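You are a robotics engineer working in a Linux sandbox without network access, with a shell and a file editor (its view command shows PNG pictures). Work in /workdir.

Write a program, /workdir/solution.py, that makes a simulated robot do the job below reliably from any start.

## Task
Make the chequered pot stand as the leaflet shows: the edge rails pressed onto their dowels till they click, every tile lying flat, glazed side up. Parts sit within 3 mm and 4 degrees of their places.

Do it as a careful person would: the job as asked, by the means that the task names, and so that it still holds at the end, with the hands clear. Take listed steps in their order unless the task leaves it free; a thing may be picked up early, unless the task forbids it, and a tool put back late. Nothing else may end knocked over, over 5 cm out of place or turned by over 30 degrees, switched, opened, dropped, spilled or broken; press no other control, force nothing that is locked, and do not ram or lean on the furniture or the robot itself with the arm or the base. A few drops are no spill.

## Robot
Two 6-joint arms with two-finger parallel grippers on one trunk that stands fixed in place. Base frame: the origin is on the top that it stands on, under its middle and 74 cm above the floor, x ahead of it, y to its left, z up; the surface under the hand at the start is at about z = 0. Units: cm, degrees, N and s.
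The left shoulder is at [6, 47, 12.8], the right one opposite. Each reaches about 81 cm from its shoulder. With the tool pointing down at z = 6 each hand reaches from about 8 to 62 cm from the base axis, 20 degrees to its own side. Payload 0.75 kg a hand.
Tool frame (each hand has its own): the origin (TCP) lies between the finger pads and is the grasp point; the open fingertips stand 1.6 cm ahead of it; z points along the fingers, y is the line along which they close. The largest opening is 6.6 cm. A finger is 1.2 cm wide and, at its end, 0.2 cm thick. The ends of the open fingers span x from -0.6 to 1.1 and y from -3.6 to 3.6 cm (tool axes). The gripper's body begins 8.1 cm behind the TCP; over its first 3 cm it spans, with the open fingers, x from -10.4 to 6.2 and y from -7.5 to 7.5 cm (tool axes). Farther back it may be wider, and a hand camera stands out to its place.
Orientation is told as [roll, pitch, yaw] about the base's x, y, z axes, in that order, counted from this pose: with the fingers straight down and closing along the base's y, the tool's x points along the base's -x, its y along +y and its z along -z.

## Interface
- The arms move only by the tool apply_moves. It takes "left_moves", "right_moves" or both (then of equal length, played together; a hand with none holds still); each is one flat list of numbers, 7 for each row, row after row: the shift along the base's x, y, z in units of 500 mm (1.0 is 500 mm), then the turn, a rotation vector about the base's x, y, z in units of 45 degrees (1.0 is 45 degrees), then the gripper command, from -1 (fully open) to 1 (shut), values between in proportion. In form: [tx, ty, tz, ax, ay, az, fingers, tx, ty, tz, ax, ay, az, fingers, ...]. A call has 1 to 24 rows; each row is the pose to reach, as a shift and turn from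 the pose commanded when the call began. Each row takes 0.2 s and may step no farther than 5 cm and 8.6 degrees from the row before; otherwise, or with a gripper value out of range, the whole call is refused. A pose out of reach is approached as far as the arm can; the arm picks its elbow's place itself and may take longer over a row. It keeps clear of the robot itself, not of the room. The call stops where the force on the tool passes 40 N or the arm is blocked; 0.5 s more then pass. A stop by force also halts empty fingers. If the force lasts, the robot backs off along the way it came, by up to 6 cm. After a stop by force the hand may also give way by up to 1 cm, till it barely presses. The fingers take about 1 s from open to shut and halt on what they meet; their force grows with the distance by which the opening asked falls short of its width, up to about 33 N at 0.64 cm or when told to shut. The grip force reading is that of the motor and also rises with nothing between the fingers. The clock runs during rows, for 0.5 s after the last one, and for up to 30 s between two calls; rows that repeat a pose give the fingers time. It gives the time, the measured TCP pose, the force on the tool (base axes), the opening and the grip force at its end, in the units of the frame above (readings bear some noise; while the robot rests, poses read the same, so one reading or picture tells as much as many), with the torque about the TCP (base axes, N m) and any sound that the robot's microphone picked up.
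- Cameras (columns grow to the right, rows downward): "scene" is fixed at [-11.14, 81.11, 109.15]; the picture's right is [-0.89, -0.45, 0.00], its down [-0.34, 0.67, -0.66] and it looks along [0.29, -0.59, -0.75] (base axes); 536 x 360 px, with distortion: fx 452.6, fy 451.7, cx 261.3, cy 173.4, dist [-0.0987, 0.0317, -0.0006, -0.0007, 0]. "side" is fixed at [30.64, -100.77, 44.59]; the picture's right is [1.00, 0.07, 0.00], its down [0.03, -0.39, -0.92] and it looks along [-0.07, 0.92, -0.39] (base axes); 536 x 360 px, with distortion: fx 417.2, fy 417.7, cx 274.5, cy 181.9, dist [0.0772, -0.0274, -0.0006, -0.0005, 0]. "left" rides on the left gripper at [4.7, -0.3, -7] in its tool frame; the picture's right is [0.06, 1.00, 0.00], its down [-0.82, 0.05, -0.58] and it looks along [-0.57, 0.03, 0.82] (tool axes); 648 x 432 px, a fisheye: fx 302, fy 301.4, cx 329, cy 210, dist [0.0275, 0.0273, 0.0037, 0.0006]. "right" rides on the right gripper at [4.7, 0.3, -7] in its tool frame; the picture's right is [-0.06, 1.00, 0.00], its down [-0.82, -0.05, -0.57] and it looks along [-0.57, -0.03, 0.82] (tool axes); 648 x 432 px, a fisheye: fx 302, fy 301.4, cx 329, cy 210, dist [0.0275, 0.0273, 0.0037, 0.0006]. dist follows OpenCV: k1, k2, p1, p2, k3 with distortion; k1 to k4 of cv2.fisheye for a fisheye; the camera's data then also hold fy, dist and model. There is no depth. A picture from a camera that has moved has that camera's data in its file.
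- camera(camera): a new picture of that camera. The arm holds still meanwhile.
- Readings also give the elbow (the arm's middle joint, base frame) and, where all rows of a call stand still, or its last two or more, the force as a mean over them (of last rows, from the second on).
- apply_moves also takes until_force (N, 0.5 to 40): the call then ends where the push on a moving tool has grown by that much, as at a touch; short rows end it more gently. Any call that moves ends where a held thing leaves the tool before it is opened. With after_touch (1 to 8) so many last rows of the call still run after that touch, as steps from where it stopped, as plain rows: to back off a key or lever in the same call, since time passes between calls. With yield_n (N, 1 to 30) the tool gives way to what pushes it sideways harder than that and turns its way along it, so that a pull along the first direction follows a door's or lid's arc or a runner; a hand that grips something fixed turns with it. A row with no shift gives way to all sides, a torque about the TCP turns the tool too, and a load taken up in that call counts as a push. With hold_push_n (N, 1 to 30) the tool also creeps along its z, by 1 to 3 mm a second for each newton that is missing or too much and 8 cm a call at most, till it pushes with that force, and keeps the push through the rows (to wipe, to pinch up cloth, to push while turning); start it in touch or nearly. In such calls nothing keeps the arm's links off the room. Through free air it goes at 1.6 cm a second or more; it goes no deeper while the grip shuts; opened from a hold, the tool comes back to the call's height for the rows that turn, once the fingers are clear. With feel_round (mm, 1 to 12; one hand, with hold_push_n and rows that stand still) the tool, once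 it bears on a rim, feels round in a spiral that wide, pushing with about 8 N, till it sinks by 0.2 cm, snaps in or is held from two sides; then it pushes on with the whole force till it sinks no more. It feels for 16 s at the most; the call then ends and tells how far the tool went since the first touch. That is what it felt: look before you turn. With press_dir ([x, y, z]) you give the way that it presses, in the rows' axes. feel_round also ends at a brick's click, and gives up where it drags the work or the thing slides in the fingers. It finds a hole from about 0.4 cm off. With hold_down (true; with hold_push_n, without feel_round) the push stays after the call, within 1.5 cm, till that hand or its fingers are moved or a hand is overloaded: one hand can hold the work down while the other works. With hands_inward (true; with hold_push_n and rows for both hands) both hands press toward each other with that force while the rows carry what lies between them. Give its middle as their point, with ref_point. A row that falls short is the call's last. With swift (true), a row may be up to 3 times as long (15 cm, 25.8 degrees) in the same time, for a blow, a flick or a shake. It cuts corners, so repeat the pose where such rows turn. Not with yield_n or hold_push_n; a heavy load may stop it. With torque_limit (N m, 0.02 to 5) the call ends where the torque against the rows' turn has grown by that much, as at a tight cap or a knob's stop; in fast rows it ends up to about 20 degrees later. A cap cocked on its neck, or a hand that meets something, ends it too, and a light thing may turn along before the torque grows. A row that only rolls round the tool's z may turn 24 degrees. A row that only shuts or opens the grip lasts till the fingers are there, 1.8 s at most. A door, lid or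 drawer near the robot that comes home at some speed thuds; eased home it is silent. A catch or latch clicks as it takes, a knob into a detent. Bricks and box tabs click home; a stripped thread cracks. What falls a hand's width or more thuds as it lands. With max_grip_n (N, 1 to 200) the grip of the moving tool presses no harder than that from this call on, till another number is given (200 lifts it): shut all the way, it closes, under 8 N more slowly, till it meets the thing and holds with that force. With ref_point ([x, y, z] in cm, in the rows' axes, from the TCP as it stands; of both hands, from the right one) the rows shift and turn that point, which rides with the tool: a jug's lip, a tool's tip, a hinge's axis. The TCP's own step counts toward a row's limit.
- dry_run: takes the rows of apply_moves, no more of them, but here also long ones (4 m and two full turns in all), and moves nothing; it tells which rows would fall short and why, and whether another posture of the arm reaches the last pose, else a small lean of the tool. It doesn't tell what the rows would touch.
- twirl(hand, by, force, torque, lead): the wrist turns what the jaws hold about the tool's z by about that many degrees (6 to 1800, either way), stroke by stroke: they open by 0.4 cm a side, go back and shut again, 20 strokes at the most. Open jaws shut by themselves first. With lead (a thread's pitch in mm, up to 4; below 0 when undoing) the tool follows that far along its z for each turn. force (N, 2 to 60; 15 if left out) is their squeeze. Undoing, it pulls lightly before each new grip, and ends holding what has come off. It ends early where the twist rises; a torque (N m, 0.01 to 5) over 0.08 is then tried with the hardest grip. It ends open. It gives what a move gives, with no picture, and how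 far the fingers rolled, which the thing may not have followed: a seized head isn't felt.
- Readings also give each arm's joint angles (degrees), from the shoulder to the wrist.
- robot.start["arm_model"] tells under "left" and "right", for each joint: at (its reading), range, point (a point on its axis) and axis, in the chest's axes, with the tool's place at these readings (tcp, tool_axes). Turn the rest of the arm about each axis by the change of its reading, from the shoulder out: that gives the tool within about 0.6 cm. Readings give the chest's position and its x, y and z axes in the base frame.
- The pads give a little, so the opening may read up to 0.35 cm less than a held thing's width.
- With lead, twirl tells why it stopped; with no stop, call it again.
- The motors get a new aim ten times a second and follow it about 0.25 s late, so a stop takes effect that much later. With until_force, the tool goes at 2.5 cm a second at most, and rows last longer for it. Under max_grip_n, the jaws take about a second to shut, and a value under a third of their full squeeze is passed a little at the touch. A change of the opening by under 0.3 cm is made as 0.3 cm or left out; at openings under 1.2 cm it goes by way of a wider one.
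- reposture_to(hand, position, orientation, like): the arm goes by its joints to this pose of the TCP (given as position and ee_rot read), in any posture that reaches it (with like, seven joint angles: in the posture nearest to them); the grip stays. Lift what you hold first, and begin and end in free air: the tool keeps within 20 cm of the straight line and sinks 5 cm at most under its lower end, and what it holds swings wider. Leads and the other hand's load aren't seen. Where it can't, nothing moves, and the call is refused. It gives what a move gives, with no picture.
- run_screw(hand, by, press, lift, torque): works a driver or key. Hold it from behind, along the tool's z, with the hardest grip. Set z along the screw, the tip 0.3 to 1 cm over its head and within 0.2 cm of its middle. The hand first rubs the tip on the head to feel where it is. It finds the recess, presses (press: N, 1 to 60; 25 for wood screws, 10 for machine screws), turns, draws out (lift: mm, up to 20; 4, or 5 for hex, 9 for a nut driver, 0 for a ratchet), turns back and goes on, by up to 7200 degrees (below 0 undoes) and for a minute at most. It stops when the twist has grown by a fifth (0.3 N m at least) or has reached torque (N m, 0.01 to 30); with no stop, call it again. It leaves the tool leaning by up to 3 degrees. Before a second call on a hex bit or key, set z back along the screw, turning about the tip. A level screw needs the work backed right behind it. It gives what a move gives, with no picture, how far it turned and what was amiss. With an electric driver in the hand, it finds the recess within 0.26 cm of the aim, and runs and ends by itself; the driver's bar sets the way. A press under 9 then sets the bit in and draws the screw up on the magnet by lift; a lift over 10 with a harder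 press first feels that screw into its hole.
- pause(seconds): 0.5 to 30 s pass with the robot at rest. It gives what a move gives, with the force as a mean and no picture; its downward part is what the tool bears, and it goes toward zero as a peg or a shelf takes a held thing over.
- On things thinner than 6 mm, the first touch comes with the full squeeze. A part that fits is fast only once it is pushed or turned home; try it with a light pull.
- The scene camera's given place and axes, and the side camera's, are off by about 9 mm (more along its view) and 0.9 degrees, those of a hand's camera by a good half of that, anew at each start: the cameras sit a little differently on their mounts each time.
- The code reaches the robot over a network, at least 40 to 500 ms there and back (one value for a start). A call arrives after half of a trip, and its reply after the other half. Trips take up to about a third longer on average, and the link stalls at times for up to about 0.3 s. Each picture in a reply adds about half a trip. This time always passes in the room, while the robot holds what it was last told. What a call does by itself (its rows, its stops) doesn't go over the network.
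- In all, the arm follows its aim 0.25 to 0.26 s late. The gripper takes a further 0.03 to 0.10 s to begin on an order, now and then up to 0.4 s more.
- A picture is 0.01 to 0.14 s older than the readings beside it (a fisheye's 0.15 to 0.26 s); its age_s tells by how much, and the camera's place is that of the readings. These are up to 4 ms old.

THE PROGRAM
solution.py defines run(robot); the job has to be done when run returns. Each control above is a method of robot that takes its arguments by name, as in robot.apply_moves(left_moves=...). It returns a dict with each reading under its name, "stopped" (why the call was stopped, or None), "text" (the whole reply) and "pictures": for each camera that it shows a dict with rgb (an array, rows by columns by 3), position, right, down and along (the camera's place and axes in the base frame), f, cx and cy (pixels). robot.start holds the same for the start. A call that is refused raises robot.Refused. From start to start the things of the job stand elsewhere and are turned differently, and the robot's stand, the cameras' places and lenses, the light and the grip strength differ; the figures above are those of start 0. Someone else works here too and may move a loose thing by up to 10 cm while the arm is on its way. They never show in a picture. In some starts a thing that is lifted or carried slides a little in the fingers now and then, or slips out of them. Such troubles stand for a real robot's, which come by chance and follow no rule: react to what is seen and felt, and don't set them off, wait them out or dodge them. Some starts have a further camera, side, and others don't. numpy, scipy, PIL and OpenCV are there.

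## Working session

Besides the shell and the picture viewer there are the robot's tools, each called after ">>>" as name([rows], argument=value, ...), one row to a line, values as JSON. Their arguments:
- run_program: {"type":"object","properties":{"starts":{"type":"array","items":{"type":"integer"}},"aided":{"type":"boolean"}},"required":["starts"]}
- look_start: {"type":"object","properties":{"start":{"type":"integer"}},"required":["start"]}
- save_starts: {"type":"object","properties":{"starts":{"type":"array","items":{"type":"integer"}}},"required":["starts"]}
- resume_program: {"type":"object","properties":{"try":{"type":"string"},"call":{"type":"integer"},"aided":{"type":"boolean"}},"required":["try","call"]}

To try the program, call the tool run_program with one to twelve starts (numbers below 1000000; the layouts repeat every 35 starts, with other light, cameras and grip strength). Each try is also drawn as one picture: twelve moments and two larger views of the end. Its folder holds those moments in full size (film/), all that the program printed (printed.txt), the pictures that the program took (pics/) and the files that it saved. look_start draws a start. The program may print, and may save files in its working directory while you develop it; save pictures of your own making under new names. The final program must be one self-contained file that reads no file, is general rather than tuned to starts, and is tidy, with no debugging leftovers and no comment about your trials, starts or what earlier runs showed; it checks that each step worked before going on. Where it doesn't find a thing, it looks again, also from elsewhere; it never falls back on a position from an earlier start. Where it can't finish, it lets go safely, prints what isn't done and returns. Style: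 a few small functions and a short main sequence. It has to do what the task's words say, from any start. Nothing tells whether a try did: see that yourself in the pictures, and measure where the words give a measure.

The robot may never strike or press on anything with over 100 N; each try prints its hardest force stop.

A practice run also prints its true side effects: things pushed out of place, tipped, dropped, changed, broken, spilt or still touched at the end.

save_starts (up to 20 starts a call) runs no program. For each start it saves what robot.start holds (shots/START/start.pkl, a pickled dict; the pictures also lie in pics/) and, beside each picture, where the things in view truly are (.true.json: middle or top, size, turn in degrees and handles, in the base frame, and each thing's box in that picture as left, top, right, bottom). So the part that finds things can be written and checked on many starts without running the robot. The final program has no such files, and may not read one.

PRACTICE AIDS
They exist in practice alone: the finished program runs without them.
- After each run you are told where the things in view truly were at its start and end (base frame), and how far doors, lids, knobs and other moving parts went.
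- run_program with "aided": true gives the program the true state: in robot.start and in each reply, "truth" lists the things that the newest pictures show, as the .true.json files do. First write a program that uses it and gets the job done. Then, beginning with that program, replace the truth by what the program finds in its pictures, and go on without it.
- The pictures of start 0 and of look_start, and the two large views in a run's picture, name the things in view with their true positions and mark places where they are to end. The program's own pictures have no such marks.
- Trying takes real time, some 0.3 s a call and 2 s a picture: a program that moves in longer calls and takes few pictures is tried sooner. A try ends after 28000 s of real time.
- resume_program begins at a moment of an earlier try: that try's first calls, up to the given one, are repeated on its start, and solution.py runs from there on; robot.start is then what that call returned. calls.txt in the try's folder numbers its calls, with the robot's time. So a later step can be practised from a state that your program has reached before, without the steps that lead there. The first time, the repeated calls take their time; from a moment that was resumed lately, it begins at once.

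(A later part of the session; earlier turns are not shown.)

```bash
cd /workdir; cat src/a_geometry.py src/b_vision.py
```

```text
import cv2
import numpy as np
from scipy.optimize import least_squares, linear_sum_assignment
from scipy.spatial.transform import Rotation

# ---------------------------------------------------------------- poses (4 x 4, cm)


def pose(position=(0, 0, 0), rotation=np.eye(3)):
    T = np.eye(4)
    T[:3, :3], T[:3, 3] = rotation, position
    return T


def shift(x=0.0, y=0.0, z=0.0):
    return pose((x, y, z))


def turn(axis, degrees):
    c, s = np.cos(np.radians(degrees)), np.sin(np.radians(degrees))
    i, j = {"x": (1, 2), "y": (2, 0), "z": (0, 1)}[axis]
    T = np.eye(4)
    T[i, i], T[i, j], T[j, i], T[j, j] = c, -s, s, c
    return T


def inv(T):
    return pose(-T[:3, :3].T @ T[:3, 3], T[:3, :3].T)


def apply(T, points):
    return np.asarray(points) @ T[:3, :3].T + T[:3, 3]


def from_vector(x):
    """Pose from a shift (cm) and a rotation vector (degrees)."""
    return pose(x[:3], Rotation.from_rotvec(x[3:], degrees=True).as_matrix())


def to_vector(T):
    return np.r_[T[:3, 3], Rotation.from_matrix(T[:3, :3]).as_rotvec(degrees=True)]


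def difference(A, B):
    """Shift and turn from B to A, in the base's axes."""
    return to_vector(pose(A[:3, 3] - B[:3, 3], A[:3, :3] @ B[:3, :3].T))


def distance(A, B):
    """How far two poses are apart as seen from above."""
    return np.linalg.norm(A[:2, 3] - B[:2, 3])


def angle(A, B):
    return np.linalg.norm(difference(A, B)[3:])


def heading(T):
    return np.degrees(np.arctan2(T[1, 0], T[0, 0]))


def tilt(T):
    return np.degrees(np.arccos(np.clip(T[2, 2], -1, 1)))


def level(x, y, z, yaw=0.0):
    return shift(x, y, z) @ turn("z", yaw)


def corners(size, centre=(0, 0, 0)):
    signs = [(x, y, z) for x in (-.5, .5) for y in (-.5, .5) for z in (-.5, .5)]
    return np.array(signs) * size + centre


# ---------------------------------------------------------------- arm kinematics

DOWN = turn("y", 180)
SHOULDER = np.array([6, 47, 12.8])
ELBOW_OFFSET, LINK, HAND = 6.0, 30.0, 20.0
JOINT_RANGE = np.array([(-175, 175), (-104, 70), (24, 178), (-175, 175), (14, 126), (-175, 175)])   # as it is used


def forward(side, q):
    """Tool pose for six joint angles; side is 1 for the left arm and -1 for the right."""
    return (pose(SHOULDER * (1, side, 1)) @ turn("z", -side * q[0]) @ turn("y", q[1])
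            @ shift(ELBOW_OFFSET, 0, LINK) @ turn("y", q[2]) @ shift(z=LINK)
            @ turn("z", -side * q[3]) @ turn("y", q[4]) @ turn("z", -side * q[5]) @ shift(z=HAND))


def joints(side, T):
    """Joint angles, elbow up, for a tool pose; the arm is straight if that is out of reach."""
    wrist = T[:3, 3] - HAND * T[:3, 2] - SHOULDER * (1, side, 1)
    upper, kink = np.hypot(ELBOW_OFFSET, LINK), np.arctan2(ELBOW_OFFSET, LINK)
    bend = np.arccos(np.clip((wrist @ wrist - upper**2 - LINK**2) / (2 * upper * LINK), -1, 1))
    slope = np.arctan2(np.hypot(*wrist[:2]), wrist[2])
    slope -= np.arctan2(LINK * np.sin(bend), upper + LINK * np.cos(bend))
    waist, shoulder, elbow = np.degrees([np.arctan2(wrist[1], wrist[0]), slope - kink, bend + kink])
    M = (turn("z", waist) @ turn("y", shoulder + elbow)).T @ T
    roll, pitch, spin = np.degrees([np.arctan2(M[1, 2], M[0, 2]), np.arccos(np.clip(M[2, 2], -1, 1)),
                                    np.arctan2(M[2, 1], -M[2, 0])])
    return np.array([-side * waist, shoulder, elbow, -side * roll, pitch, -side * spin])


# ---------------------------------------------------------------- the kit (cm, each part about its middle)

SIZE = {"blue": (4.8, 4.8, 1.2), "green": (4.8, 4.8, 1.2), "long": (24.8, 1.8, 1.1), "short": (15.9, 1.8, 1.1)}
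NAME = {"blue": "blue tile", "green": "green tile", "long": "long rail", "short": "short rail"}
HOLE = {"long": 9.05, "short": 5.55}        # from a rail's middle to its holes
BOARD = (19.6, 24.8, 1.6)                   # its frame lies on its top, the handle towards -y
PITCH, RIB = 5.2, ((-.14, 0), (.14, 0), (-.14, .39), (.14, .39), (0, .5))
MAT = 1.2


def is_tile(kind):
    return kind in ("blue", "green")


class Part:
    def __init__(self, kind, place):
        self.kind, self.pose, self.size = kind, place, np.array(SIZE[kind])


def leaflet_places():
    """Where each part belongs on the board, in the leaflet's order."""
    places = [Part("long", level(x, 0, .55, 90)) for x in (8.9, -8.9)]
    places += [Part("short", level(0, y, .55)) for y in (11.5, -11.5)]
    for kind, parity in (("blue", 1), ("green", 0)):
        places += [Part(kind, level((i - 1) * PITCH, (j - 1.5) * PITCH, .6))
                   for i in range(3) for j in range(4) if (i + j) % 2 == parity]
    return places


# ---------------------------------------------------------------- edges that a camera should see

TINTS = {"wood": (1, 0, -1, 0), "rib": (-2.2, 2.3, -.1, 0), "blue": (-.25, -.75, 1, 0), "green": (-.75, 1, -.25, 0),
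         "dark": (0, 0, 0, -.25), "rail": (0, -.8, .8, -.25), "top": (0, -.8, .8, -.25), "brass": (0, 1, -1, .08)}


def tint(rgb, name):
    """A number that is greater on the named material than round it: a weighted sum of hue and brightness."""
    total = rgb.sum(-1) + 30
    return rgb @ np.float32(TINTS[name][:3]) / total + TINTS[name][3] * np.log(total)


class Edges:
    """Points on edges, with the edges' directions and the tint on their inner side."""

    def __init__(self, points=np.zeros((0, 3)), ways=np.zeros((0, 3)), names=()):
        self.points, self.ways = points, ways
        self.names = np.broadcast_to(np.array(names, "U5"), len(points))

    def __len__(self):
        return len(self.points)

    def __getitem__(self, keep):
        return Edges(self.points[keep], self.ways[keep], self.names[keep])

    def __add__(self, other):
        return Edges(np.vstack([self.points, other.points]), np.vstack([self.ways, other.ways]),
                     np.r_[self.names, other.names])

    def moved(self, T):
        return Edges(apply(T, self.points), self.ways @ T[:3, :3].T, self.names)


def line(a, b, step, name, margin=.2):
    length = np.linalg.norm(b - a)
    count = max(int((length - 2 * margin) / step + .5), 0)
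    t = margin + (np.arange(count) + .5) * (length - 2 * margin) / max(count, 1)
    return Edges(a + np.outer(t, b - a) / length, np.tile((b - a) / length, (count, 1)), name)


def circle(centre, radius, count, name):
    a = np.arange(count) * 2 * np.pi / count
    return Edges(centre + radius * np.c_[np.cos(a), np.sin(a), 0 * a], np.c_[-np.sin(a), np.cos(a), 0 * a], name)


def outline(vertices, eye, step, name, shortest=1.5):
    """The long edges in the silhouette of a convex solid that is seen from above."""
    flat = (vertices[:, :2] - eye[:2]) / np.maximum(eye[2] - vertices[:, 2:], .1)
    hull = vertices[cv2.convexHull(flat.astype(np.float32), returnPoints=False)[:, 0]]
    return sum((line(a, b, step, name) for a, b in zip(hull, np.roll(hull, -1, 0))
                if np.linalg.norm(b - a) > shortest), Edges())


def part_edges(kind, eye, step=.3, held=False):
    if is_tile(kind):
        return outline(corners((4.8, 4.8, .77), (0, 0, .135)), eye, step, kind)
    edges = outline(corners(SIZE[kind]), eye, step, "top" if held else "rail")
    if held:
        edges = edges[abs(abs(edges.points[:, 0]) - HOLE[kind]) > .8]
    for x in (-HOLE[kind], HOLE[kind]):
        edges += circle((x, 0, .55), .65, 20, "brass") + circle((x, 0, .55), .31, 8, "dark")
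    return edges


def board_edges(fitted, eye):
    """Ribs and outline of the board, and the outlines of the parts that are fitted on it."""
    ribs = Edges()
    for x in (np.arange(4) - 1.5) * PITCH:
        ribs += outline(np.array([(x + a, y, z) for y in (-10.4, 10.4) for a, z in RIB]), eye, .6, "rib")
    for y in (np.arange(5) - 2) * PITCH:
        ribs += outline(np.array([(x, y + a, z) for x in (-7.8, 7.8) for a, z in RIB]), eye, .6, "rib")
    sight = eye - ribs.points
    slant = abs(np.cross(sight, ribs.ways)[:, 2]) / sight[:, 2]
    rim = outline(corners(BOARD, (0, 0, -BOARD[2] / 2)), eye, .6, "wood")
    x, y, z = rim.points.T
    edges = ribs[(slant < .1) | ((slant < 1.6) & (ribs.points[:, 2] > .1))]
    edges += rim[(z > -.1) & ((abs(x) > 3.5) | (y > 0))]
    for part in fitted:
        own = part_edges(part.kind, apply(inv(part.pose), eye), .6)
        edges += own[own.points[:, 2] > .3].moved(part.pose)
    return edges


def behind(points, eye, parts):
    """Which points the parts hide from the eye."""
    hidden = np.zeros(len(points), bool)
    for part in parts:
        start, end = apply(inv(part.pose), eye), apply(inv(part.pose), points)
        span = np.where(abs(end - start) < 1e-9, 1e-9, end - start)
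        half = part.size / 2 + (.08, .08, -.02)
        a, b = (-half - start) / span, (half - start) / span
        near, far = np.minimum(a, b).max(1), np.maximum(a, b).min(1)
        own = (abs(end) < part.size / 2 + .01).all(1) & (end[:, 2] > .3)
        hidden |= (near < far) & (near < 1) & (far > 0) & ~own
    return hidden


# ---------------------------------------------------------------- pictures of the hand cameras

GAMMA = 1.6
FINGER = np.array([(1.735, 2.175, -3), (.83, .176, 1.55), (.83, -.012, 1.533), (-.133, -.019, 1.531),
                   (-1.953, .491, -3.4), (-2.7, .7, -5.4), (-3, .7, -7.5), (0, 9, -7.5), (2.9, 9, -3.8),
                   (2.6, .7, -3.9)])       # one finger's contour as the camera sees it, in the tool's frame


def finger(side, gap):
    return FINGER * (1, side, 1) + (0, side * gap / 2, 0)


def sample(image, pixels):
    flat = np.float32(pixels).reshape(len(pixels), -1, 2)
    values = cv2.remap(image, flat[..., 0], flat[..., 1], cv2.INTER_LINEAR, borderMode=cv2.BORDER_REPLICATE)
    return values.reshape(pixels.shape[:-1] + image.shape[2:])


class View:
    """A fisheye picture. Its pose is the one given with it until the arm corrects that."""

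    def __init__(self, picture):
        self.image = np.float32(picture["rgb"])
        self.light = self.image**GAMMA
        u, _, v = np.linalg.svd(np.array([picture["right"], picture["down"], picture["along"]]).T)
        self.pose = pose(picture["position"], u @ v)
        self.focal = np.array([picture["f"], picture["fy"]])
        self.centre = np.array([picture["cx"], picture["cy"]])
        self.lens = np.r_[np.array(picture["dist"])[::-1], 1]
        height, width = self.image.shape[:2]
        self.clear = np.zeros((height, width), np.uint8)
        cv2.circle(self.clear, (int(picture["cx"]), int(picture["cy"])), int(1.14 * picture["f"]), 1, -1)
        cv2.rectangle(self.clear, (0, 0), (width - 1, height - 1), 0, 9)

    def project(self, T, points):
        """Pixels of points that are given in the frame T."""
        p = apply(inv(self.pose) @ T, points)
        radius = np.hypot(p[..., 0], p[..., 1]) + 1e-9
        angle = np.arctan2(radius, p[..., 2])
        return p[..., :2] * (angle * np.polyval(self.lens, angle**2) / radius)[..., None] * self.focal + self.centre

    def mask_fingers(self, tool, gap):
        mask = np.zeros_like(self.clear)
        for side in (1, -1):
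            contour = finger(side, gap)
            pixels = np.int32(self.project(tool, np.vstack(np.linspace(contour, np.roll(contour, -1, 0), 8, axis=1))))
            for piece in (pixels, pixels[:64], pixels[56:]):
                cv2.fillPoly(mask, [piece], 1)
        self.clear[cv2.dilate(mask, np.ones((9, 9))) > 0] = 0

    def shows(self, T, points):
        pixels = np.clip(self.project(T, points), 0, np.array(self.clear.shape[::-1]) - 1).astype(int)
        return self.clear[pixels[..., 1], pixels[..., 0]] > 0

    def tint_at(self, T, points, name):
        return np.median(tint(sample(self.image, self.project(T, points)[None]), name))

    def normals(self, T, edges):
        pixels = self.project(T, edges.points)
        along = self.project(T, edges.points + .02 * edges.ways) - pixels
        along /= np.linalg.norm(along, axis=1, keepdims=True) + 1e-12
        return pixels, along, np.c_[-along[:, 1], along[:, 0]]

    def find_edges(self, T, edges, reach):
        """For each edge point the likeliest edge in the picture within reach, and how sure that is.
        For a held rail's top that is the first one from the inside, as ribs run close beside it."""
        pixels, along, out = self.normals(T, edges)
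        steps = np.arange(-reach - 4, reach + 4.1, .5)
        grid = (pixels[:, None, None] + steps[:, None, None] * out[:, None, None]
                + np.arange(-3, 4, 1.5)[:, None] * along[:, None, None])
        light = cv2.GaussianBlur(sample(self.light, grid).mean(2), (5, 1), 1.2)
        slope, steps = np.linalg.norm(light[:, 10:-6] - light[:, 6:-10], axis=2), steps[8:-8]
        colour = np.zeros(light.shape[:2], np.float32)
        for name in set(edges.names):
            colour[edges.names == name] = tint(light[edges.names == name]**(1 / GAMMA), name)
        drop = colour[:, 3:-13] - colour[:, 13:-3]
        shade = np.log(light**(1 / GAMMA) + 10)     # beside a rail there may be shadow, so any change counts
        change = .13 * np.linalg.norm(shade[:, 3:-13] - shade[:, 13:-3], axis=2)
        drop = np.maximum(drop, change * np.isin(edges.names, ("rail", "top"))[:, None])
        peak = np.zeros_like(slope, bool)
        peak[:, 1:-1] = (slope[:, 1:-1] >= slope[:, :-2]) & (slope[:, 1:-1] > slope[:, 2:])
        sure = peak * np.clip((drop - .02) / .06, 0, 1)
        score = np.where((edges.names == "top")[:, None], sure * np.cumprod(1 - .95 * sure, 1) / (1 - .95 * sure),
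                         peak * np.clip(drop, 0, .25) * np.sqrt(slope) * (1 - .5 * (steps / reach)**2))
        rows, best = np.arange(len(edges)), np.clip(score.argmax(1), 1, len(steps) - 2)
        a, b, c = (slope[rows, best + k] for k in (-1, 0, 1))
        offset = steps[best] + .25 * np.clip((a - c) / np.minimum(a - 2 * b + c, -1e-6), -1, 1)
        return pixels + offset[:, None] * out, out, sure[rows, best]

    def fit(self, model, start, spread, reaches=(12, 7, 4, 3), expected=None):
        """Move a model from start onto its edges in the picture, within a spread (cm, degrees) of the
        expected pose. model(T) gives the edges in sight. Returns the pose and the share of edges found."""
        T, expected = start, start if expected is None else expected
        stiffness = 1 / np.array(spread, float)**2
        for reach in reaches:
            edges = model(T)
            if len(edges) < 10:
                return start, 0.0
            found, out, sure = self.find_edges(T, edges, reach)
            scale = max(.7, (reach - 1.5) / 2.2)

            def misfit(T):
                return ((self.project(T, edges.points) - found) * out).sum(1)

            for _ in range(4):
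                r = misfit(T)
                J = np.stack([(misfit(T @ from_vector(e * 1e-3)) - r) * 1e3 for e in np.eye(6)], 1)
                w = sure / (1 + (r / scale)**2)**2 / (2 * scale)**2
                pull = J.T @ (w * r) + stiffness * to_vector(inv(expected) @ T)
                T = T @ from_vector(-np.linalg.solve(J.T @ (J * w[:, None]) + np.diag(stiffness), pull))
        return T, self.share(T, edges)

    def share(self, T, edges):
        """The share of these edges that the picture shows where they should be."""
        if len(edges) < 3:
            return 0.0
        found, _, sure = self.find_edges(T, edges, 3)
        return float(np.mean(np.minimum(2 * sure, 1) * (np.linalg.norm(found - self.project(T, edges.points), axis=1) < 1.4)))

    def in_sight(self, edges_from, others=()):
        """A model for fit: edges_from(eye) without what the fingers or other parts hide."""
        def model(T):
            eye = self.pose[:3, 3]
            edges = edges_from(apply(inv(T), eye))
            return edges[self.shows(T, edges.points) & ~behind(apply(T, edges.points), eye, others)]
        return model

    def plan_view(self, middle, half, z, cell=.2):
        """The picture laid on a level square; also which cells it shows, and their places."""
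        steps = np.arange(-half, half, cell)
        grid = np.stack(np.broadcast_arrays(middle[0] + steps[:, None], middle[1] + steps, z), -1)
        seen = self.shows(np.eye(4), grid) & (np.linalg.norm(grid - self.pose[:3, 3], axis=2) < 2.4 * (self.pose[2, 3] - z))
        return sample(cv2.GaussianBlur(self.image, (0, 0), .8), self.project(np.eye(4), grid)), seen, grid


def camera_mount(view, tool, gap):
    """The camera's true place on the gripper, from where it sees the fingers."""
    edges = Edges()
    for side in (1, -1):
        F = finger(side, gap)
        for a, b, step in ((0, 1, .28), (2, 3, .1), (3, 4, .3)):
            edges += line(*F[[a, b][::side]], step, "dark", .25)
    out = view.normals(tool, edges)[2][::2]
    dark = np.clip(tint(cv2.GaussianBlur(view.image, (0, 0), 2), "dark"), -1.5, -1.3)
    steps = np.arange(-1.54, 1.55, .14)
    shifts = np.stack(np.meshgrid(steps, steps, steps), -1).reshape(-1, 1, 3)
    pixels = view.project(tool, edges.points[::2] + shifts)
    best = shifts[(sample(dark, pixels - 4 * out) - sample(dark, pixels + 4 * out)).mean(1).argmax(), 0]
    seen, share = view.fit(lambda T: edges, tool @ pose(best), (.5, .5, .5, .35, .35, .35), (8, 4, 3), tool)
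    return inv(seen) @ view.pose, share
```

```bash
cd /workdir; cat src/b2_find.py src/c_arm.py
```

```text
# ---------------------------------------------------------------- finding things anywhere in a picture

TABLE = ((-4, 60), (-62, 62))       # the part of the top that the arms can work on
SURE = .6                           # share of its edges that a thing has to show


def on_table(points):
    (x0, x1), (y0, y1) = TABLE
    return (points[..., 0] > x0) & (points[..., 0] < x1) & (points[..., 1] > y0) & (points[..., 1] < y1)


def peaks(score, grid, least, apart, most):
    """Cells with the highest scores, no two of them close together."""
    score = np.where(on_table(grid), score, -np.inf)
    for _ in range(most):
        cell = np.unravel_index(score.argmax(), score.shape)
        if score[cell] < least:
            return
        yield cell
        score[np.linalg.norm(grid[..., :2] - grid[cell][:2], axis=2) < apart] = -np.inf


def slopes(image, seen, name, blur):
    """Which way a tint grows in a plan view, as vectors that are nearly of unit length at an edge."""
    values = cv2.GaussianBlur(tint(image, name), (0, 0), blur)
    slope = np.stack(np.gradient(values), -1) * cv2.erode(np.uint8(seen), np.ones((5, 5)))[..., None]
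    return slope / (np.linalg.norm(slope, axis=2, keepdims=True) + .012 / blur)


def tile_guesses(view, kind, middle, half, z):
    image, seen, grid = view.plan_view(middle, half, z, .25)
    glazed = np.float32(seen & (tint(image, kind) > (.1 if kind == "blue" else .05)))
    slope = slopes(image, seen, kind, 1.2) @ (1, 1j)
    for cell in peaks(cv2.GaussianBlur(glazed, (0, 0), 5), grid, .6, 4.2, 12):
        near = np.linalg.norm(grid - grid[cell], axis=2) < 3.8
        yield level(*grid[cell], np.degrees(np.angle((slope[near]**4).sum())) / 4)


def outline_guesses(view, edges, z, middle, half, yaws, most, cell=.3):
    """Level poses at which a flat pattern of edges matches the picture best."""
    rim = int(np.linalg.norm(edges.points[:, :2], axis=1).max() / cell) + 2
    image, seen, grid = view.plan_view(middle, half + rim * cell, z, cell)
    slope = {name: np.moveaxis(slopes(image, seen, name, 1.1), 2, 0).copy() for name in set(edges.names)}
    size, scores = len(grid) - 2 * rim, []
    for yaw in yaws:
        turned, score = edges.moved(turn("z", yaw)), np.zeros((size, size), np.float32)
        for (i, j), way, name in zip(np.round(turned.points[:, :2] / cell).astype(int) + rim,
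                                     np.float32(turned.ways), turned.names):
            across, along = slope[name][:, i:i + size, j:j + size]
            score += way[0] * along - way[1] * across
        scores.append(score / len(edges))
    scores, grid = np.array(scores), grid[rim:-rim, rim:-rim]
    return [level(*grid[c], yaws[scores[(slice(None),) + c].argmax()]) for c in peaks(scores.max(0), grid, .25, 2.5, most)]


def rail_guesses(view, kind, middle, half, z):
    edges = part_edges(kind, np.array([0, 0, 1e3]), .3)
    sides = abs(edges.points[:, 1]) > .85
    pattern = edges[sides][::4] + edges[~sides & (edges.names == "rail")]
    return [T @ shift(z=-.25) for T in outline_guesses(view, pattern + edges[edges.names == "brass"][::3],
                                                       z + .3, middle, half, np.arange(0, 180, 3), 8)]


def rings(view, kind, T):
    """For each of a rail's holes that is in sight, whether there is brass round it."""
    found = []
    for x in (-HOLE[kind], HOLE[kind]):
        ring = circle((x, 0, .55), .48, 10, "brass").points
        beside = np.array([(x + dx, y, .55) for dx in (-1.5, -1.1, 1.1, 1.5) for y in (-.3, .3)])
        ring, beside = ring[view.shows(T, ring)], beside[view.shows(T, beside)]
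        if len(ring) > 5 and len(beside) > 1:
            found.append(view.tint_at(T, ring, "brass") - view.tint_at(T, beside, "brass") > .035)
    return found


def measure(view, part, spread, others=(), start=None, held=False):
    """The part's pose by its edges near where it is thought to be, and how well they bear that out."""
    model = view.in_sight(lambda eye: part_edges(part.kind, eye, held=held), others)
    T, share = view.fit(model, part.pose if start is None else start, spread, (14, 9, 6, 4, 3), part.pose)
    return T, share * (min(1, len(model(T)) / 40) if is_tile(part.kind) else any(rings(view, part.kind, T)))


def measure_loose(view, part, others=()):
    """Like measure, for a part that may lie anyhow: a tile's outline leaves its slant in some doubt."""
    if not is_tile(part.kind):
        return measure(view, part, (2, 2, .8, 2, 2, 5), others)
    spread = (2, 2, 1, 15, 15, 20)
    best = measure(view, part, spread, others)
    if .4 < best[1] < .93:
        flat = Part(part.kind, level(*best[0][:3, 3], heading(best[0])))
        slants = [turn(axis, angle) for axis in "xy" for angle in (-20, 20)]
        best = max([best] + [measure(view, flat, spread, others, flat.pose @ S) for S in slants], key=lambda fit: fit[1])
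    return best


def find_parts(view, kind, middle, half, z=MAT + .5):
    guesses = (tile_guesses if is_tile(kind) else rail_guesses)(view, kind, middle, half, z)
    found = [measure_loose(view, Part(kind, guess)) for guess in guesses]
    return [Part(kind, T) for T, share in found if share > SURE and -1.5 < T[2, 3] < 7 and tilt(T) < 45]


def measure_board(view, start, fitted, spread, others=(), reaches=(12, 7, 4, 3)):
    def model(T):
        placed = [Part(part.kind, T @ part.pose) for part in fitted]
        return view.in_sight(lambda eye: board_edges(fitted, eye), placed + list(others))(T)
    T, share = view.fit(model, start, spread, reaches)
    return T, share * min(1, len(model(T)) / 50)


def find_board(view, middle, half, fitted=(), others=(), yaws=np.arange(0, 180, 3)):
    """The board's pose, up to a half turn, and how well the picture bears it out."""
    rim = outline(corners(BOARD, (0, 0, -BOARD[2] / 2)), np.array([0, 0, 1e3]), 1.5, "wood")
    best = None, 0.0
    for guess in outline_guesses(view, rim, MAT + BOARD[2], middle, half, yaws, 2):
        eye = apply(inv(guess), view.pose[:3, 3])
        away = -.7 * eye[:2] / eye[2]
        for dx, dy in ((0, 0), (1, 1), (1, 0), (0, 1), (-1, -1)):
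            start = guess @ shift(*(away * (dx, dy)))
            best = max(best, measure_board(view, start, fitted, (2, 2, 1.5, 4, 4, 4), others, (16, 12, 7, 4, 3)),
                       key=lambda result: result[1])
            if best[1] > .7:
                return best
    return best


# ---------------------------------------------------------------- an arm with its camera

OPEN = 6.6
LIFT = np.arange(6) == 1                            # the shoulder, which is far softer than the other joints
SHOULDER_PLAY = 2.2                                 # degrees of its command that friction swallows at a reversal
RUN_UP = np.array([.5, 2.8, 1.2, 1, -1.5, -1])      # degrees, more than each joint's dead band


class Trouble(Exception):
    """A step didn't work."""


class Arm:
    def __init__(self, robot, name):
        self.robot, self.name, self.side = robot, name, 1 if name == "left" else -1
        self.reply = robot.start
        self.aim = self.read()          # the pose last commanded
        self.bias = 1.0 * LIFT          # command less reading, for each joint
        self.error = np.zeros(9)        # true less read: six joint angles and a shift
        self.gap = OPEN                 # the opening last commanded
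        self.held = None                # the part in the fingers, in the tool's frame
        self.sounds = ""                # what was heard during its moves
        view = View(robot.start["pictures"][name])
        self.given_mount = inv(self.aim) @ view.pose
        self.mount, self.mount_share = camera_mount(view, self.aim, self.opening())

    def value(self, key):
        return np.array(self.reply[f"{self.name}_{key}"], float)

    def opening(self):
        return float(self.value("opening"))

    def read(self):
        rotation = Rotation.from_euler("xyz", self.value("ee_rot"), degrees=True).as_matrix()
        return pose(self.value("position"), rotation) @ DOWN

    def correct(self, read, error=None):
        error = self.error if error is None else error
        return pose(error[6:]) @ forward(self.side, joints(self.side, read) + error[:6])

    def tool(self):
        return self.correct(self.read())

    def joints_for(self, tool):
        return joints(self.side, pose(-self.error[6:]) @ tool) - self.error[:6]

    def look(self):
        view = View(self.robot.camera(camera=self.name)["pictures"][self.name])
        view.read = view.pose @ inv(self.given_mount)
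        view.tool = self.correct(view.read)
        view.pose = view.tool @ self.mount
        view.mask_fingers(view.tool, self.opening() + (.1 if self.held else 0))
        return view

    def play(self, poses):
        """Command the poses one after another."""
        fingers = 1 - 2 * self.gap / OPEN
        for first in range(0, len(poses), 24):
            chunk = poses[first:first + 24]
            rows = [np.r_[difference(T, self.aim) / (50, 50, 50, 45, 45, 45), fingers] for T in chunk]
            self.reply = self.robot.apply_moves(**{self.name + "_moves": np.ravel(rows).tolist()})
            self.sounds += str(self.reply.get("heard") or "")
            self.aim = chunk[-1]
            halt = self.reply["stopped"] or next((key for key in self.reply if "out of reach" in key), None)
            if halt:
                self.aim = self.read()
                raise Trouble(halt)

    def angles(self):
        return joints(self.side, self.read())

    def drive(self, *stages, speed=1.5):
        """Command one set of joint angles after another, at so many cm a row."""
        q, poses = joints(self.side, self.aim), []
        for goal in stages:
            step = difference(forward(self.side, goal), forward(self.side, q))
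            rows = int(max(np.linalg.norm(step[:3]) / speed, np.linalg.norm(step[3:]) / 7.5)) + 1
            poses += [forward(self.side, between) for between in np.linspace(q, goal, rows + 1)[1:]]
            q = goal
        self.play(poses)

    def travel(self, *tools, speed=3.5):
        """Go through these poses, to within a centimetre or two."""
        stages = [self.joints_for(tool) + self.bias * ~LIFT for tool in tools]
        self.drive(*stages, stages[-1], speed=speed)
        miss = self.joints_for(tools[-1]) - self.angles()
        if abs(miss).max() > 12:
            raise Trouble(f"the {self.name} arm didn't get where it was sent")
        self.bias = np.clip(self.bias + .8 * miss * ~LIFT, -6, 6)

    def glide(self, tool, gain=.6):
        """Come down on a pose nearby, always in the same way so that friction repeats. Learns from the miss."""
        goal = self.joints_for(tool)
        stages = [goal + self.bias - RUN_UP * left for left in (1, 1, .7, .4, .2, .07, 0, 0)]
        if self.tool()[2, 3] < tool[2, 3] + .7:
            stages[:0] = [joints(self.side, self.aim) - LIFT * RUN_UP] * 2
        self.drive(stages[0], *stages)
        self.bias = np.clip(self.bias + gain * (goal - self.angles()), -6, 6)
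        return difference(tool, self.tool())

    def settle(self, tool, tolerance, tries=5):
        """Glide until the tool is that near to its goal."""
        for _ in range(tries):
            miss = self.glide(tool)
            if np.hypot(*miss[:2]) < tolerance and abs(miss[2]) < 1.5 * tolerance and abs(miss[3:]).max() < 7 * tolerance:
                return True
        return False

    def lever(self, tool):
        """How far the tool sinks for each degree of the shoulder."""
        return np.radians(np.hypot(*(tool[:2, 3] - SHOULDER[:2] * (1, self.side))))

    def raised(self, tool, height):
        """The pose from which the shoulder alone lowers the tool to this one."""
        return self.correct(forward(self.side, self.joints_for(tool) - LIFT * height / self.lever(tool)))

    def push(self, tool, wind=0.0):
        """Command a pose without a run-up; wind is by how many degrees more the shoulder is to bear down."""
        q = self.joints_for(tool) + self.bias + LIFT * wind
        self.drive(q, q, speed=1)

    def rise(self, height):
        """Lift by the shoulder alone, which hardly sways the tool."""
        q = joints(self.side, self.aim)
        q[1] = self.angles()[1] + self.bias[1] - SHOULDER_PLAY - height / self.lever(self.tool())
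        self.drive(q, q, speed=2)

    def fingers(self, gap):
        self.gap = gap
        self.play([self.aim])
        return self.opening()
```

```bash
cd /workdir; cat src/d_scene.py src/e_pick.py
```

```text
# ---------------------------------------------------------------- what is known of the table

BODY = corners((16.6, 15, 3), (-2.1, 0, -9.6))          # the gripper's body, in the tool's frame
CARRY = 10.0                                            # height at which the tool crosses the table
SURVEY = ((14, 4, 0), (26, 16, 90), (30, 28, 90), (42, 24, 90), (46, 16, 90))       # x, y and yaw of views
SEARCH = ((38, 2, 90), (38, 20, 45), (42, 36, 45), (26, 42, 0), (18, 26, 45), (16, 10, 45))
ERROR_SPREAD = (1.2, .5, .5, 3, 1.3, 2.5, .6, .6, .6)   # how far readings err: six joints and a shift


class Scene:
    def __init__(self, robot):
        self.arms = [Arm(robot, "right"), Arm(robot, "left")]
        self.active = None      # the arm that isn't parked
        self.begun = False      # whether any part has been taken yet
        self.board = None
        self.leaflet = None     # frame at the foot of the leaflet, which leans back behind the board
        self.loose = []         # parts that lie about
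        self.fitted = []        # parts in their places, in the board's frame

    def open_places(self):
        return [place for place in leaflet_places()
                if all(distance(part.pose, place.pose) > 2 for part in self.fitted)]

    def others(self, part=None):
        fitted = [Part(other.kind, self.board @ other.pose) for other in self.fitted if other is not part]
        return fitted + [other for other in self.loose if other is not part]

    def on_board(self, part):
        return (abs(apply(inv(self.board), part.pose[:3, 3])[:2]) < np.array(BOARD[:2]) / 2 + 1).all()

    def leaflet_room(self, points):
        if self.leaflet is None:
            return np.inf
        x, y, z = apply(inv(self.leaflet), points).T
        return np.maximum(.57 * z - x, abs(y) - 23).min()

    def note(self, part):
        """Enter a part that was seen, unless it is known already or only printed on the leaflet."""
        known = any(distance(part.pose, other.pose) < 2.6 and
                    (other in self.loose or other.kind == part.kind and part.pose[2, 3] < other.pose[2, 3] + .8)
                    for other in self.others())
        if not known and self.leaflet_room(part.pose[None, :3, 3]) > 1:
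            self.loose.append(part)


def margins(scene, arm, tool):
    """For a tool pose: the joint angles, how near they come to their ends, and the room round gripper and load."""
    q = arm.joints_for(tool)
    body = apply(tool, BODY)
    points = np.vstack([body, apply(tool @ arm.held.pose, corners(arm.held.size))]) if arm.held else body
    posts = np.array([(0, 0), SHOULDER[:2], SHOULDER[:2] * (1, -1)])
    room = min(body[:, 2].min() - 3, scene.leaflet_room(points),
               (np.linalg.norm(points[:, None, :2] - posts, axis=2) - (4, 5, 5)).min())
    return q, np.minimum(q - JOINT_RANGE[:, 0], JOINT_RANGE[:, 1] - q).min(), room


def strain(scene, arm, tool, spin=0.0):
    """How awkward a tool pose is for the arm, whose last joint should be near spin; infinite if it can't be had."""
    q, margin, room = margins(scene, arm, tool)
    if margin < 6 or room < .5:
        return np.inf
    excess = np.array([(60 - q[2]) / 12, (abs(q[3]) - 20) / 25, (45 - q[4]) / 12, (22 - margin) / 10, 3 - room])
    return float((np.maximum(excess, 0)**2).sum()) + ((q[5] - spin) / 150)**2


def sweep(arm, start, end, speed, bow, early):
    """Tool poses from start to end on a line that is bowed towards the arm's easiest spot.
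    The tool turns about the vertical the way that the wrist allows, early or late."""
    step = arm.joints_for(end) - arm.joints_for(start)
    yaw = heading(end @ turn("z", 90)) - heading(start @ turn("z", 90))
    yaw += 360 * round((arm.side * (step[5] - step[0]) - yaw) / 360)
    tip = difference(turn("z", -yaw) @ end, start)[3:]
    t = np.linspace(0, 1, 41)
    inward = np.r_[(28, 22 * arm.side) - (start + end)[:2, 3] / 2, 0]
    line = start[:3, 3] + np.outer(t, (end - start)[:3, 3]) + np.outer(bow * np.sin(np.pi * t), inward)
    turned = t + early * t * (1 - t)
    rows = np.maximum(np.linalg.norm(np.diff(line, axis=0), axis=1) / speed / .9,
                      np.diff(turned) * (abs(yaw) + np.linalg.norm(tip)) / 6.5)
    rows = np.r_[0, np.cumsum(rows + 1e-9)]
    marks = np.linspace(0, rows[-1], int(rows[-1]) + 2)
    marks = np.r_[marks[1] / 3, marks[1:-1], rows[-1] - marks[1] / 3, rows[-1]]
    return [pose(p, (turn("z", a * yaw) @ from_vector(np.r_[0, 0, 0, a * tip]) @ start)[:3, :3])
            for *p, a in zip(*(np.interp(marks, rows, values) for values in (*line.T, turned)))]


def route(scene, arm, start, end, speed):
    """The straightest sweep that keeps the arm within its range and clear of things."""
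    best, most = None, -np.inf
    for bow in (0, .3, .6, 1):
        for early in (0, -.9, .9):
            tools = sweep(arm, start, end, speed, bow, early)
            spare = [min(margin / 3 - 1.5, room - 1.5) for _, margin, room in (margins(scene, arm, T) for T in tools)]
            if min(spare) >= min(spare[0], spare[-1], .5) - .5:
                return tools
            if min(spare) > most:
                best, most = tools, min(spare)
    return best


def go(scene, arm, tool, speed=3.5):
    """Travel to a tool pose above everything on the table, with the other arm out of the way."""
    if scene.active not in (None, arm):
        park(scene, scene.active)
    scene.active = arm
    here, stops = arm.tool(), []
    if distance(tool, here) > 1.5 or angle(tool, here) > 12:
        start, end = (shift(z=max(CARRY - T[2, 3], 0)) @ T for T in (here, tool))
        stops = [start] + route(scene, arm, start, end, speed)
    arm.travel(*stops, tool, speed=speed)


def park(scene, arm):
    scene.active = None
    go(scene, arm, shift(27, 42 * arm.side, 22) @ DOWN)
    scene.active = None


def view_from(scene, arm, x, y, yaw, height=20, lean=15):
    """A picture from above a point, or from as near to it as the arm comes with ease."""
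    for back in np.arange(0, 1, .05):
        spot = (1 - back) * np.array([x, y]) + back * np.array([25, 25 * arm.side])
        tool = level(*spot, height, yaw * arm.side) @ DOWN @ turn("y", lean)
        if strain(scene, arm, tool) < 4:
            go(scene, arm, tool)
            return arm.look()
    raise Trouble(f"the {arm.name} arm can't look there")


# ---------------------------------------------------------------- the board and the arms' errors

def handle_side(view, board):
    """The board's pose, turned so that its handle lies towards -y; None if the picture leaves that open."""
    handle = np.array([(x, -y, -.4) for x in (-1.3, 1.3) for y in (13.3, 14, 14.7)])
    woods = []
    for T in (board, board @ turn("z", 180)):
        seen = handle[view.shows(T, handle)]
        beside = np.vstack([handle + (4, 0, 0), handle - (4, 0, 0)])
        beside = beside[view.shows(T, beside)]
        if len(seen) < 3 or len(beside) < 3:
            woods.append(0.0)
        else:
            woods.append(view.tint_at(T, seen, "wood") - view.tint_at(T, beside, "wood"))
    return (board if woods[0] > woods[1] else board @ turn("z", 180)) if max(woods) > .04 else None


def in_fingers(arm, view):
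    return [Part(arm.held.kind, view.tool @ arm.held.pose)] if arm.held else []


def keep_board(scene, seen):
    scene.board = level(*seen[:2, 3], MAT + BOARD[2], heading(seen))
    return seen


def locate_board(scene, arm):
    """Look for the board from one place after another."""
    near = [] if scene.board is None else [scene.board[:2, 3]]
    for x, y in near + [(36, 0), (36, -12), (36, 12), (26, 0), (36, -24), (36, 24)]:
        view = view_from(scene, arm, x, y, 90, 20, 20)
        yaws = np.arange(0, 180, 3) if scene.board is None else heading(scene.board) + np.arange(-60, 61, 3)
        board, share = find_board(view, (x, y), 25, scene.fitted, in_fingers(arm, view), yaws)
        if share > SURE and scene.board is None:
            board = handle_side(view, board)
        if share > SURE and board is not None:
            return keep_board(scene, board)
    raise Trouble("the board isn't to be seen")


def see_board(scene, arm, view, hiding=()):
    """The board's pose as this picture shows it near where it was; None if it doesn't."""
    hiding = in_fingers(arm, view) + scene.loose + list(hiding)
    seen, share = measure_board(view, scene.board, scene.fitted, (1, 1, .3, .8, .8, 2), hiding)
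    if share < .7:
        starts = [scene.board @ shift(x, y) for x in (-.6, 0, .6) for y in (-.6, 0, .6) if x or y]
        fits = [measure_board(view, start, scene.fitted, (1, 1, .3, .8, .8, 2), hiding) for start in starts]
        seen, share = max([(seen, share)] + fits, key=lambda fit: fit[1])
    return keep_board(scene, seen) if share > .55 else None


def fit_errors(scene, sights):
    """Fit the errors of both arms' readings, and the board's place, to sights of the board.
    A sight is (arm, tool pose as read, board in the tool's frame). Returns the misfit."""
    def errors(x):
        return dict(zip(scene.arms, x[3:].reshape(2, 9)))

    def misfit(x):
        board, error = level(x[0], x[1], MAT + BOARD[2], x[2]), errors(x)
        tools = [arm.correct(read, error[arm]) for arm, read, _ in sights]
        seen = [difference(tool @ sight[2], board) / np.repeat((.07, .25), 3) for tool, sight in zip(tools, sights)]
        strayed = [(tool - sight[1])[:3, 3] / .8 for tool, sight in zip(tools, sights)]
        return np.r_[np.ravel(seen), np.ravel(strayed), x[3:] / np.tile(ERROR_SPREAD, 2)]

    fit = least_squares(misfit, np.r_[scene.board[:2, 3], heading(scene.board), np.zeros(18)], loss="soft_l1")
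    scene.board = level(*fit.x[:2], MAT + BOARD[2], fit.x[2])
    for arm, error in errors(fit.x).items():
        arm.error = error
    return np.sqrt(np.mean(fit.fun[:6 * len(sights)]**2))


def calibrate(scene):
    """Let both arms look at the board from several sides until their views agree."""
    for _ in range(3):
        locate_board(scene, scene.arms[0])
        sights = []
        for arm in scene.arms:
            for dx, dy, height, yaw, lean in ((0, 5, 18, 90, 20), (1, 4, 10, 90, 22), (-3, 5, 12, 45, 15), (-5, 6, 13, 0, 10)):
                x, y = scene.board[:2, 3]
                view = view_from(scene, arm, x + dx, y + dy * arm.side, yaw, height, lean)
                seen, share = find_board(view, (x, y), 5, yaws=heading(scene.board) + np.arange(-12, 13, 3))
                if share > .7:
                    sights.append((arm, view.read, inv(view.tool) @ seen))
        if all(sum(sight[0] is arm for sight in sights) >= 3 for arm in scene.arms) and fit_errors(scene, sights) < 2:
            scene.leaflet = shift(*scene.board[:2, 3] + (15.2, -2))
            return
    raise Trouble("the hand cameras' views of the board don't agree")


# ---------------------------------------------------------------- the loose parts

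def look_round(scene, arm, spots):
    """Enter the loose parts that are seen from above these spots (x, y, yaw), the nearest sightings first."""
    sightings = []
    for spot in spots:
        view = view_from(scene, arm, *spot)
        for kind in {place.kind for place in scene.open_places()}:
            parts = find_parts(view, kind, view.pose[:2, 3], 32)
            if scene.begun:
                parts += find_parts(view, kind, scene.board[:2, 3], 13, scene.board[2, 3] + 1.3)
            sightings += [(np.linalg.norm((part.pose - view.pose)[:3, 3]), part) for part in parts
                          if is_tile(kind) or sum(rings(view, kind, part.pose)) == 2]
    for _, part in sorted(sightings, key=lambda sighting: sighting[0]):
        scene.note(part)


def survey(scene):
    for arm in scene.arms[::-1]:
        look_round(scene, arm, [(x, y * arm.side, yaw) for x, y, yaw in SURVEY])


def search(scene, kind):
    """Look from one place after another until a loose part of the kind is known."""
    for spots in (SEARCH, SURVEY):
        for arm in sorted(scene.arms, key=lambda arm: arm is not scene.active):
            for x, y, yaw in spots:
                if any(part.kind == kind for part in scene.loose):
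                    return
                look_round(scene, arm, [(x, y * arm.side, yaw)])


# ---------------------------------------------------------------- choosing and taking a part

LEANS = {20: 0, 10: .3, 28: .6, 0: .8}      # leans of the tool (degrees), with how little they are liked
TIP = corners((1.3, 0, 0), (.35, 0, 1.6))   # the corners of the fingertips, in the tool's frame


def bite(kind, hold):
    """How far the fingertips reach below a part's top; hold is the tool's pose in the part's frame."""
    return SIZE[kind][2] / 2 - apply(hold, TIP)[:, 2].min()


def grip(kind, lean, along=0.0):
    """A hold by the very top of a part's sides, which leaves the fingers clear of ribs and neighbours."""
    hold = shift(along) @ DOWN @ turn("y", lean) @ shift(-.35, 0, -1.6)
    return shift(z=bite(kind, hold) - (.6 if is_tile(kind) else .68)) @ hold


def holds(kind):
    offsets = {"long": (0, 2.5, 5), "short": (0, 2)}.get(kind, (0,))
    return [(cost + along / 5, grip(kind, lean, along)) for lean, cost in LEANS.items() for along in offsets]


def quarters(kind):
    return [turn("z", angle) for angle in range(0, 360, 90 if is_tile(kind) else 180)]


def opening_for(kind):
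    return 6.2 if is_tile(kind) else 3.8


def crowded(scene, part, tool):
    """Whether the open fingers would come down on the board or on another part."""
    half = opening_for(part.kind) / 2
    tips = apply(tool, [(x, side * (half + y), z) for side in (1, -1) for x in (-.3, 1)
                        for y, z in ((0, 1.6), (.3, 1.6), (.7, .6))])
    boxes = [(other.pose, other.size) for other in scene.others(part)]
    boxes.append((scene.board @ shift(z=-BOARD[2] / 2), np.array(BOARD)))
    return any((abs(apply(inv(T), tips)) < size / 2 + (.25, .25, .05)).all(1).any() for T, size in boxes)


def best_pick(scene, arm, part, hold, spin=0.0):
    """(cost, the part's pose turned as it is to be gripped)"""
    options = [(strain(scene, arm, T @ hold, spin) + strain(scene, arm, shift(z=7) @ T @ hold, spin) / 4
                + 20 * crowded(scene, part, T @ hold), T) for T in (part.pose @ Q for Q in quarters(part.kind))]
    return min(options, key=lambda option: option[0])


def best_drop(scene, arm, kind, goal, hold):
    """(cost, the quarter turn of the goal that suits the arm)"""
    spin = arm.angles()[5] if arm.held else 0.0
    options = [(strain(scene, arm, goal @ Q @ hold, spin) + strain(scene, arm, shift(z=5) @ goal @ Q @ hold, spin) / 4, Q)
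               for Q in quarters(kind)]
    return min(options, key=lambda option: option[0])


def choose(scene, places):
    """The next job: (arm, part, hold, place). The place is None if the part has to go to the other arm first."""
    kind = places[0].kind
    parts = [part for part in scene.loose if part.kind == kind]
    if not parts:
        raise Trouble(f"no {NAME[kind]} is to be found")
    ways = [(arm, cost, hold) for arm in scene.arms for cost, hold in holds(kind)]
    pick = np.array([[cost + best_pick(scene, arm, part, hold)[0] for arm, cost, hold in ways] for part in parts])
    drop = np.array([[best_drop(scene, arm, kind, scene.board @ place.pose, hold)[0] for arm, _, hold in ways]
                     for place in places])
    direct = pick[:, None] + drop
    relayed = pick.min(1)[:, None] + drop.min(1) + 6
    cost = np.minimum(np.minimum(direct.min(2), relayed), 1e3)
    pairs = zip(*linear_sum_assignment(cost))
    i, j = min(pairs, key=lambda ij: (not scene.on_board(parts[ij[0]]), cost[ij] > 15,
                                      ways[pick[ij[0]].argmin()][0] is not scene.active, cost[ij]))
    if cost[i, j] >= 1e3:
        raise Trouble(f"no arm can bring a {NAME[kind]} to its place")
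    if direct[i, j].min() <= relayed[i, j]:
        arm, _, hold = ways[direct[i, j].argmin()]
        return arm, parts[i], hold, places[j]
    arm, _, hold = ways[pick[i].argmin()]
    return arm, parts[i], hold, None


def see_again(scene, arm, part):
    """Bring a loose part's pose up to date, or strike it off if it isn't there."""
    view = arm.look()
    seen, share = measure_loose(view, part, scene.others(part))
    if share < .8:
        fits = [measure_loose(view, other, scene.others(part))
                for other in find_parts(view, part.kind, part.pose[:2, 3], 5, part.pose[2, 3])]
        seen, share = max([(seen, share)] + [fit for fit in fits if distance(fit[0], part.pose) < 2.5], key=lambda fit: fit[1])
    if share < SURE:
        scene.loose.remove(part)
        raise Trouble(f"the {NAME[part.kind]} isn't where it was")
    part.pose = seen


def holding(arm):
    return abs(arm.opening() + .1 - arm.held.size[1]) < .35


def see_held(arm, view, just_taken=False):
    """Bring the held part's pose in the fingers up to date; it may have slid."""
    part = in_fingers(arm, view)[0]
    seen, share = measure(view, part, (.6, .15, .5, 4, 6, 4))
    if not just_taken:
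        steady, steady_share = measure(view, part, (.1, .05, .05, .5, .4, .5))
        if steady_share > max(share - .08, SURE) and abs(difference(seen, steady)[:3]).max() < .25:
            seen, share = steady, steady_share
    if share < .7:
        slid = [measure(view, part, (1, .2, 1, 6, 20, 6), start=part.pose @ shift(x, 0, z) @ turn("y", angle))
                for x in (-.6, 0, .6) for z in (0, -.4) for angle in (-12, 0, 12)]
        seen, share = max([(seen, share + .05)] + slid, key=lambda fit: fit[1])
    if share < .5 or not holding(arm):
        raise Trouble(f"the {NAME[part.kind]} doesn't sit well in the fingers")
    arm.held.pose = inv(view.tool) @ seen


def pick_up(scene, arm, part, hold, place):
    """Take a part so that the wrist needs to turn little on the way to the board."""
    goal = scene.board @ (place.pose if place else level(0, 0, 1, 90))
    spin = arm.joints_for(goal @ best_drop(scene, arm, part.kind, goal, hold)[1] @ hold)[5]

    def above(height):
        cost, T = best_pick(scene, arm, part, hold, spin)
        if cost == np.inf:
            raise Trouble(f"the {NAME[part.kind]} lies awkwardly")
        return shift(z=max(height - 1.5, 0)) @ T @ shift(z=min(height, 1.5)) @ hold

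    arm.gap = opening_for(part.kind)
    for _ in range(3):
        go(scene, arm, above(6))
        see_again(scene, arm, part)
        if angle(above(6), arm.tool()) < 12:
            break
    arm.glide(above(2.6), .9)
    for _ in range(3):
        arm.glide(above(1.5))
        see_again(scene, arm, part)
        miss = difference(above(1.5), arm.tool())
        if np.linalg.norm(miss[:3]) < .7 and np.linalg.norm(miss[3:]) < 6:
            break
        go(scene, arm, above(3.5))
    arm.settle(above(0), .16, 3)
    taken = best_pick(scene, arm, part, hold, spin)[1]
    scene.begun = True
    arm.fingers(0)
    arm.held = Part(part.kind, inv(arm.tool()) @ taken)
    scene.loose.remove(part)
    if not holding(arm):
        arm.held = None
        arm.fingers(opening_for(part.kind))
        raise Trouble(f"the fingers missed the {NAME[part.kind]}")
    arm.travel(shift(z=4.5) @ arm.tool(), speed=1.5)
    see_held(arm, arm.look(), True)


def free_spot(scene, arm, taker):
    """Where the held part can lie so that the taker gets it again: before the board or, a rail, on its ribs."""
    kind, hold = arm.held.kind, inv(arm.held.pose)
    if is_tile(kind):
        spots = [scene.board @ level(-14.5, y, .6 - BOARD[2], yaw) for y in range(-30, 31, 3) for yaw in (0, 45)]
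    else:
        spots = [scene.board @ level(x, y, 1.05, 90) for x in (-4.9, 0, 4.9) for y in ((-2, 0, 2) if kind == "short" else (0,))]

    def cost(spot):
        near = min([distance(spot, part.pose) for part in scene.loose], default=np.inf)
        take = min(cost + best_pick(scene, taker, Part(kind, spot), hold)[0] for cost, hold in holds(kind))
        return best_drop(scene, arm, kind, spot, hold)[0] + take + 8 * max(8.5 - near, 0)**2

    spot = min(spots, key=cost)
    if cost(spot) > 100:
        raise Trouble(f"there is no room to put the {NAME[kind]} down")
    return spot @ best_drop(scene, arm, kind, spot, hold)[1]


def put_down(scene, arm, taker):
    spot = free_spot(scene, arm, taker)
    tool = spot @ inv(arm.held.pose)
    go(scene, arm, shift(z=4.5) @ tool, 2.5)
    arm.glide(shift(z=1.6) @ tool, .9)
    arm.glide(tool)
    scene.loose.append(Part(arm.held.kind, spot))
    release(arm, opening_for(arm.held.kind))


def release(arm, gap):
    arm.held = None
    arm.rise(-.6)
    arm.fingers(gap)
    arm.rise(2.2)
```

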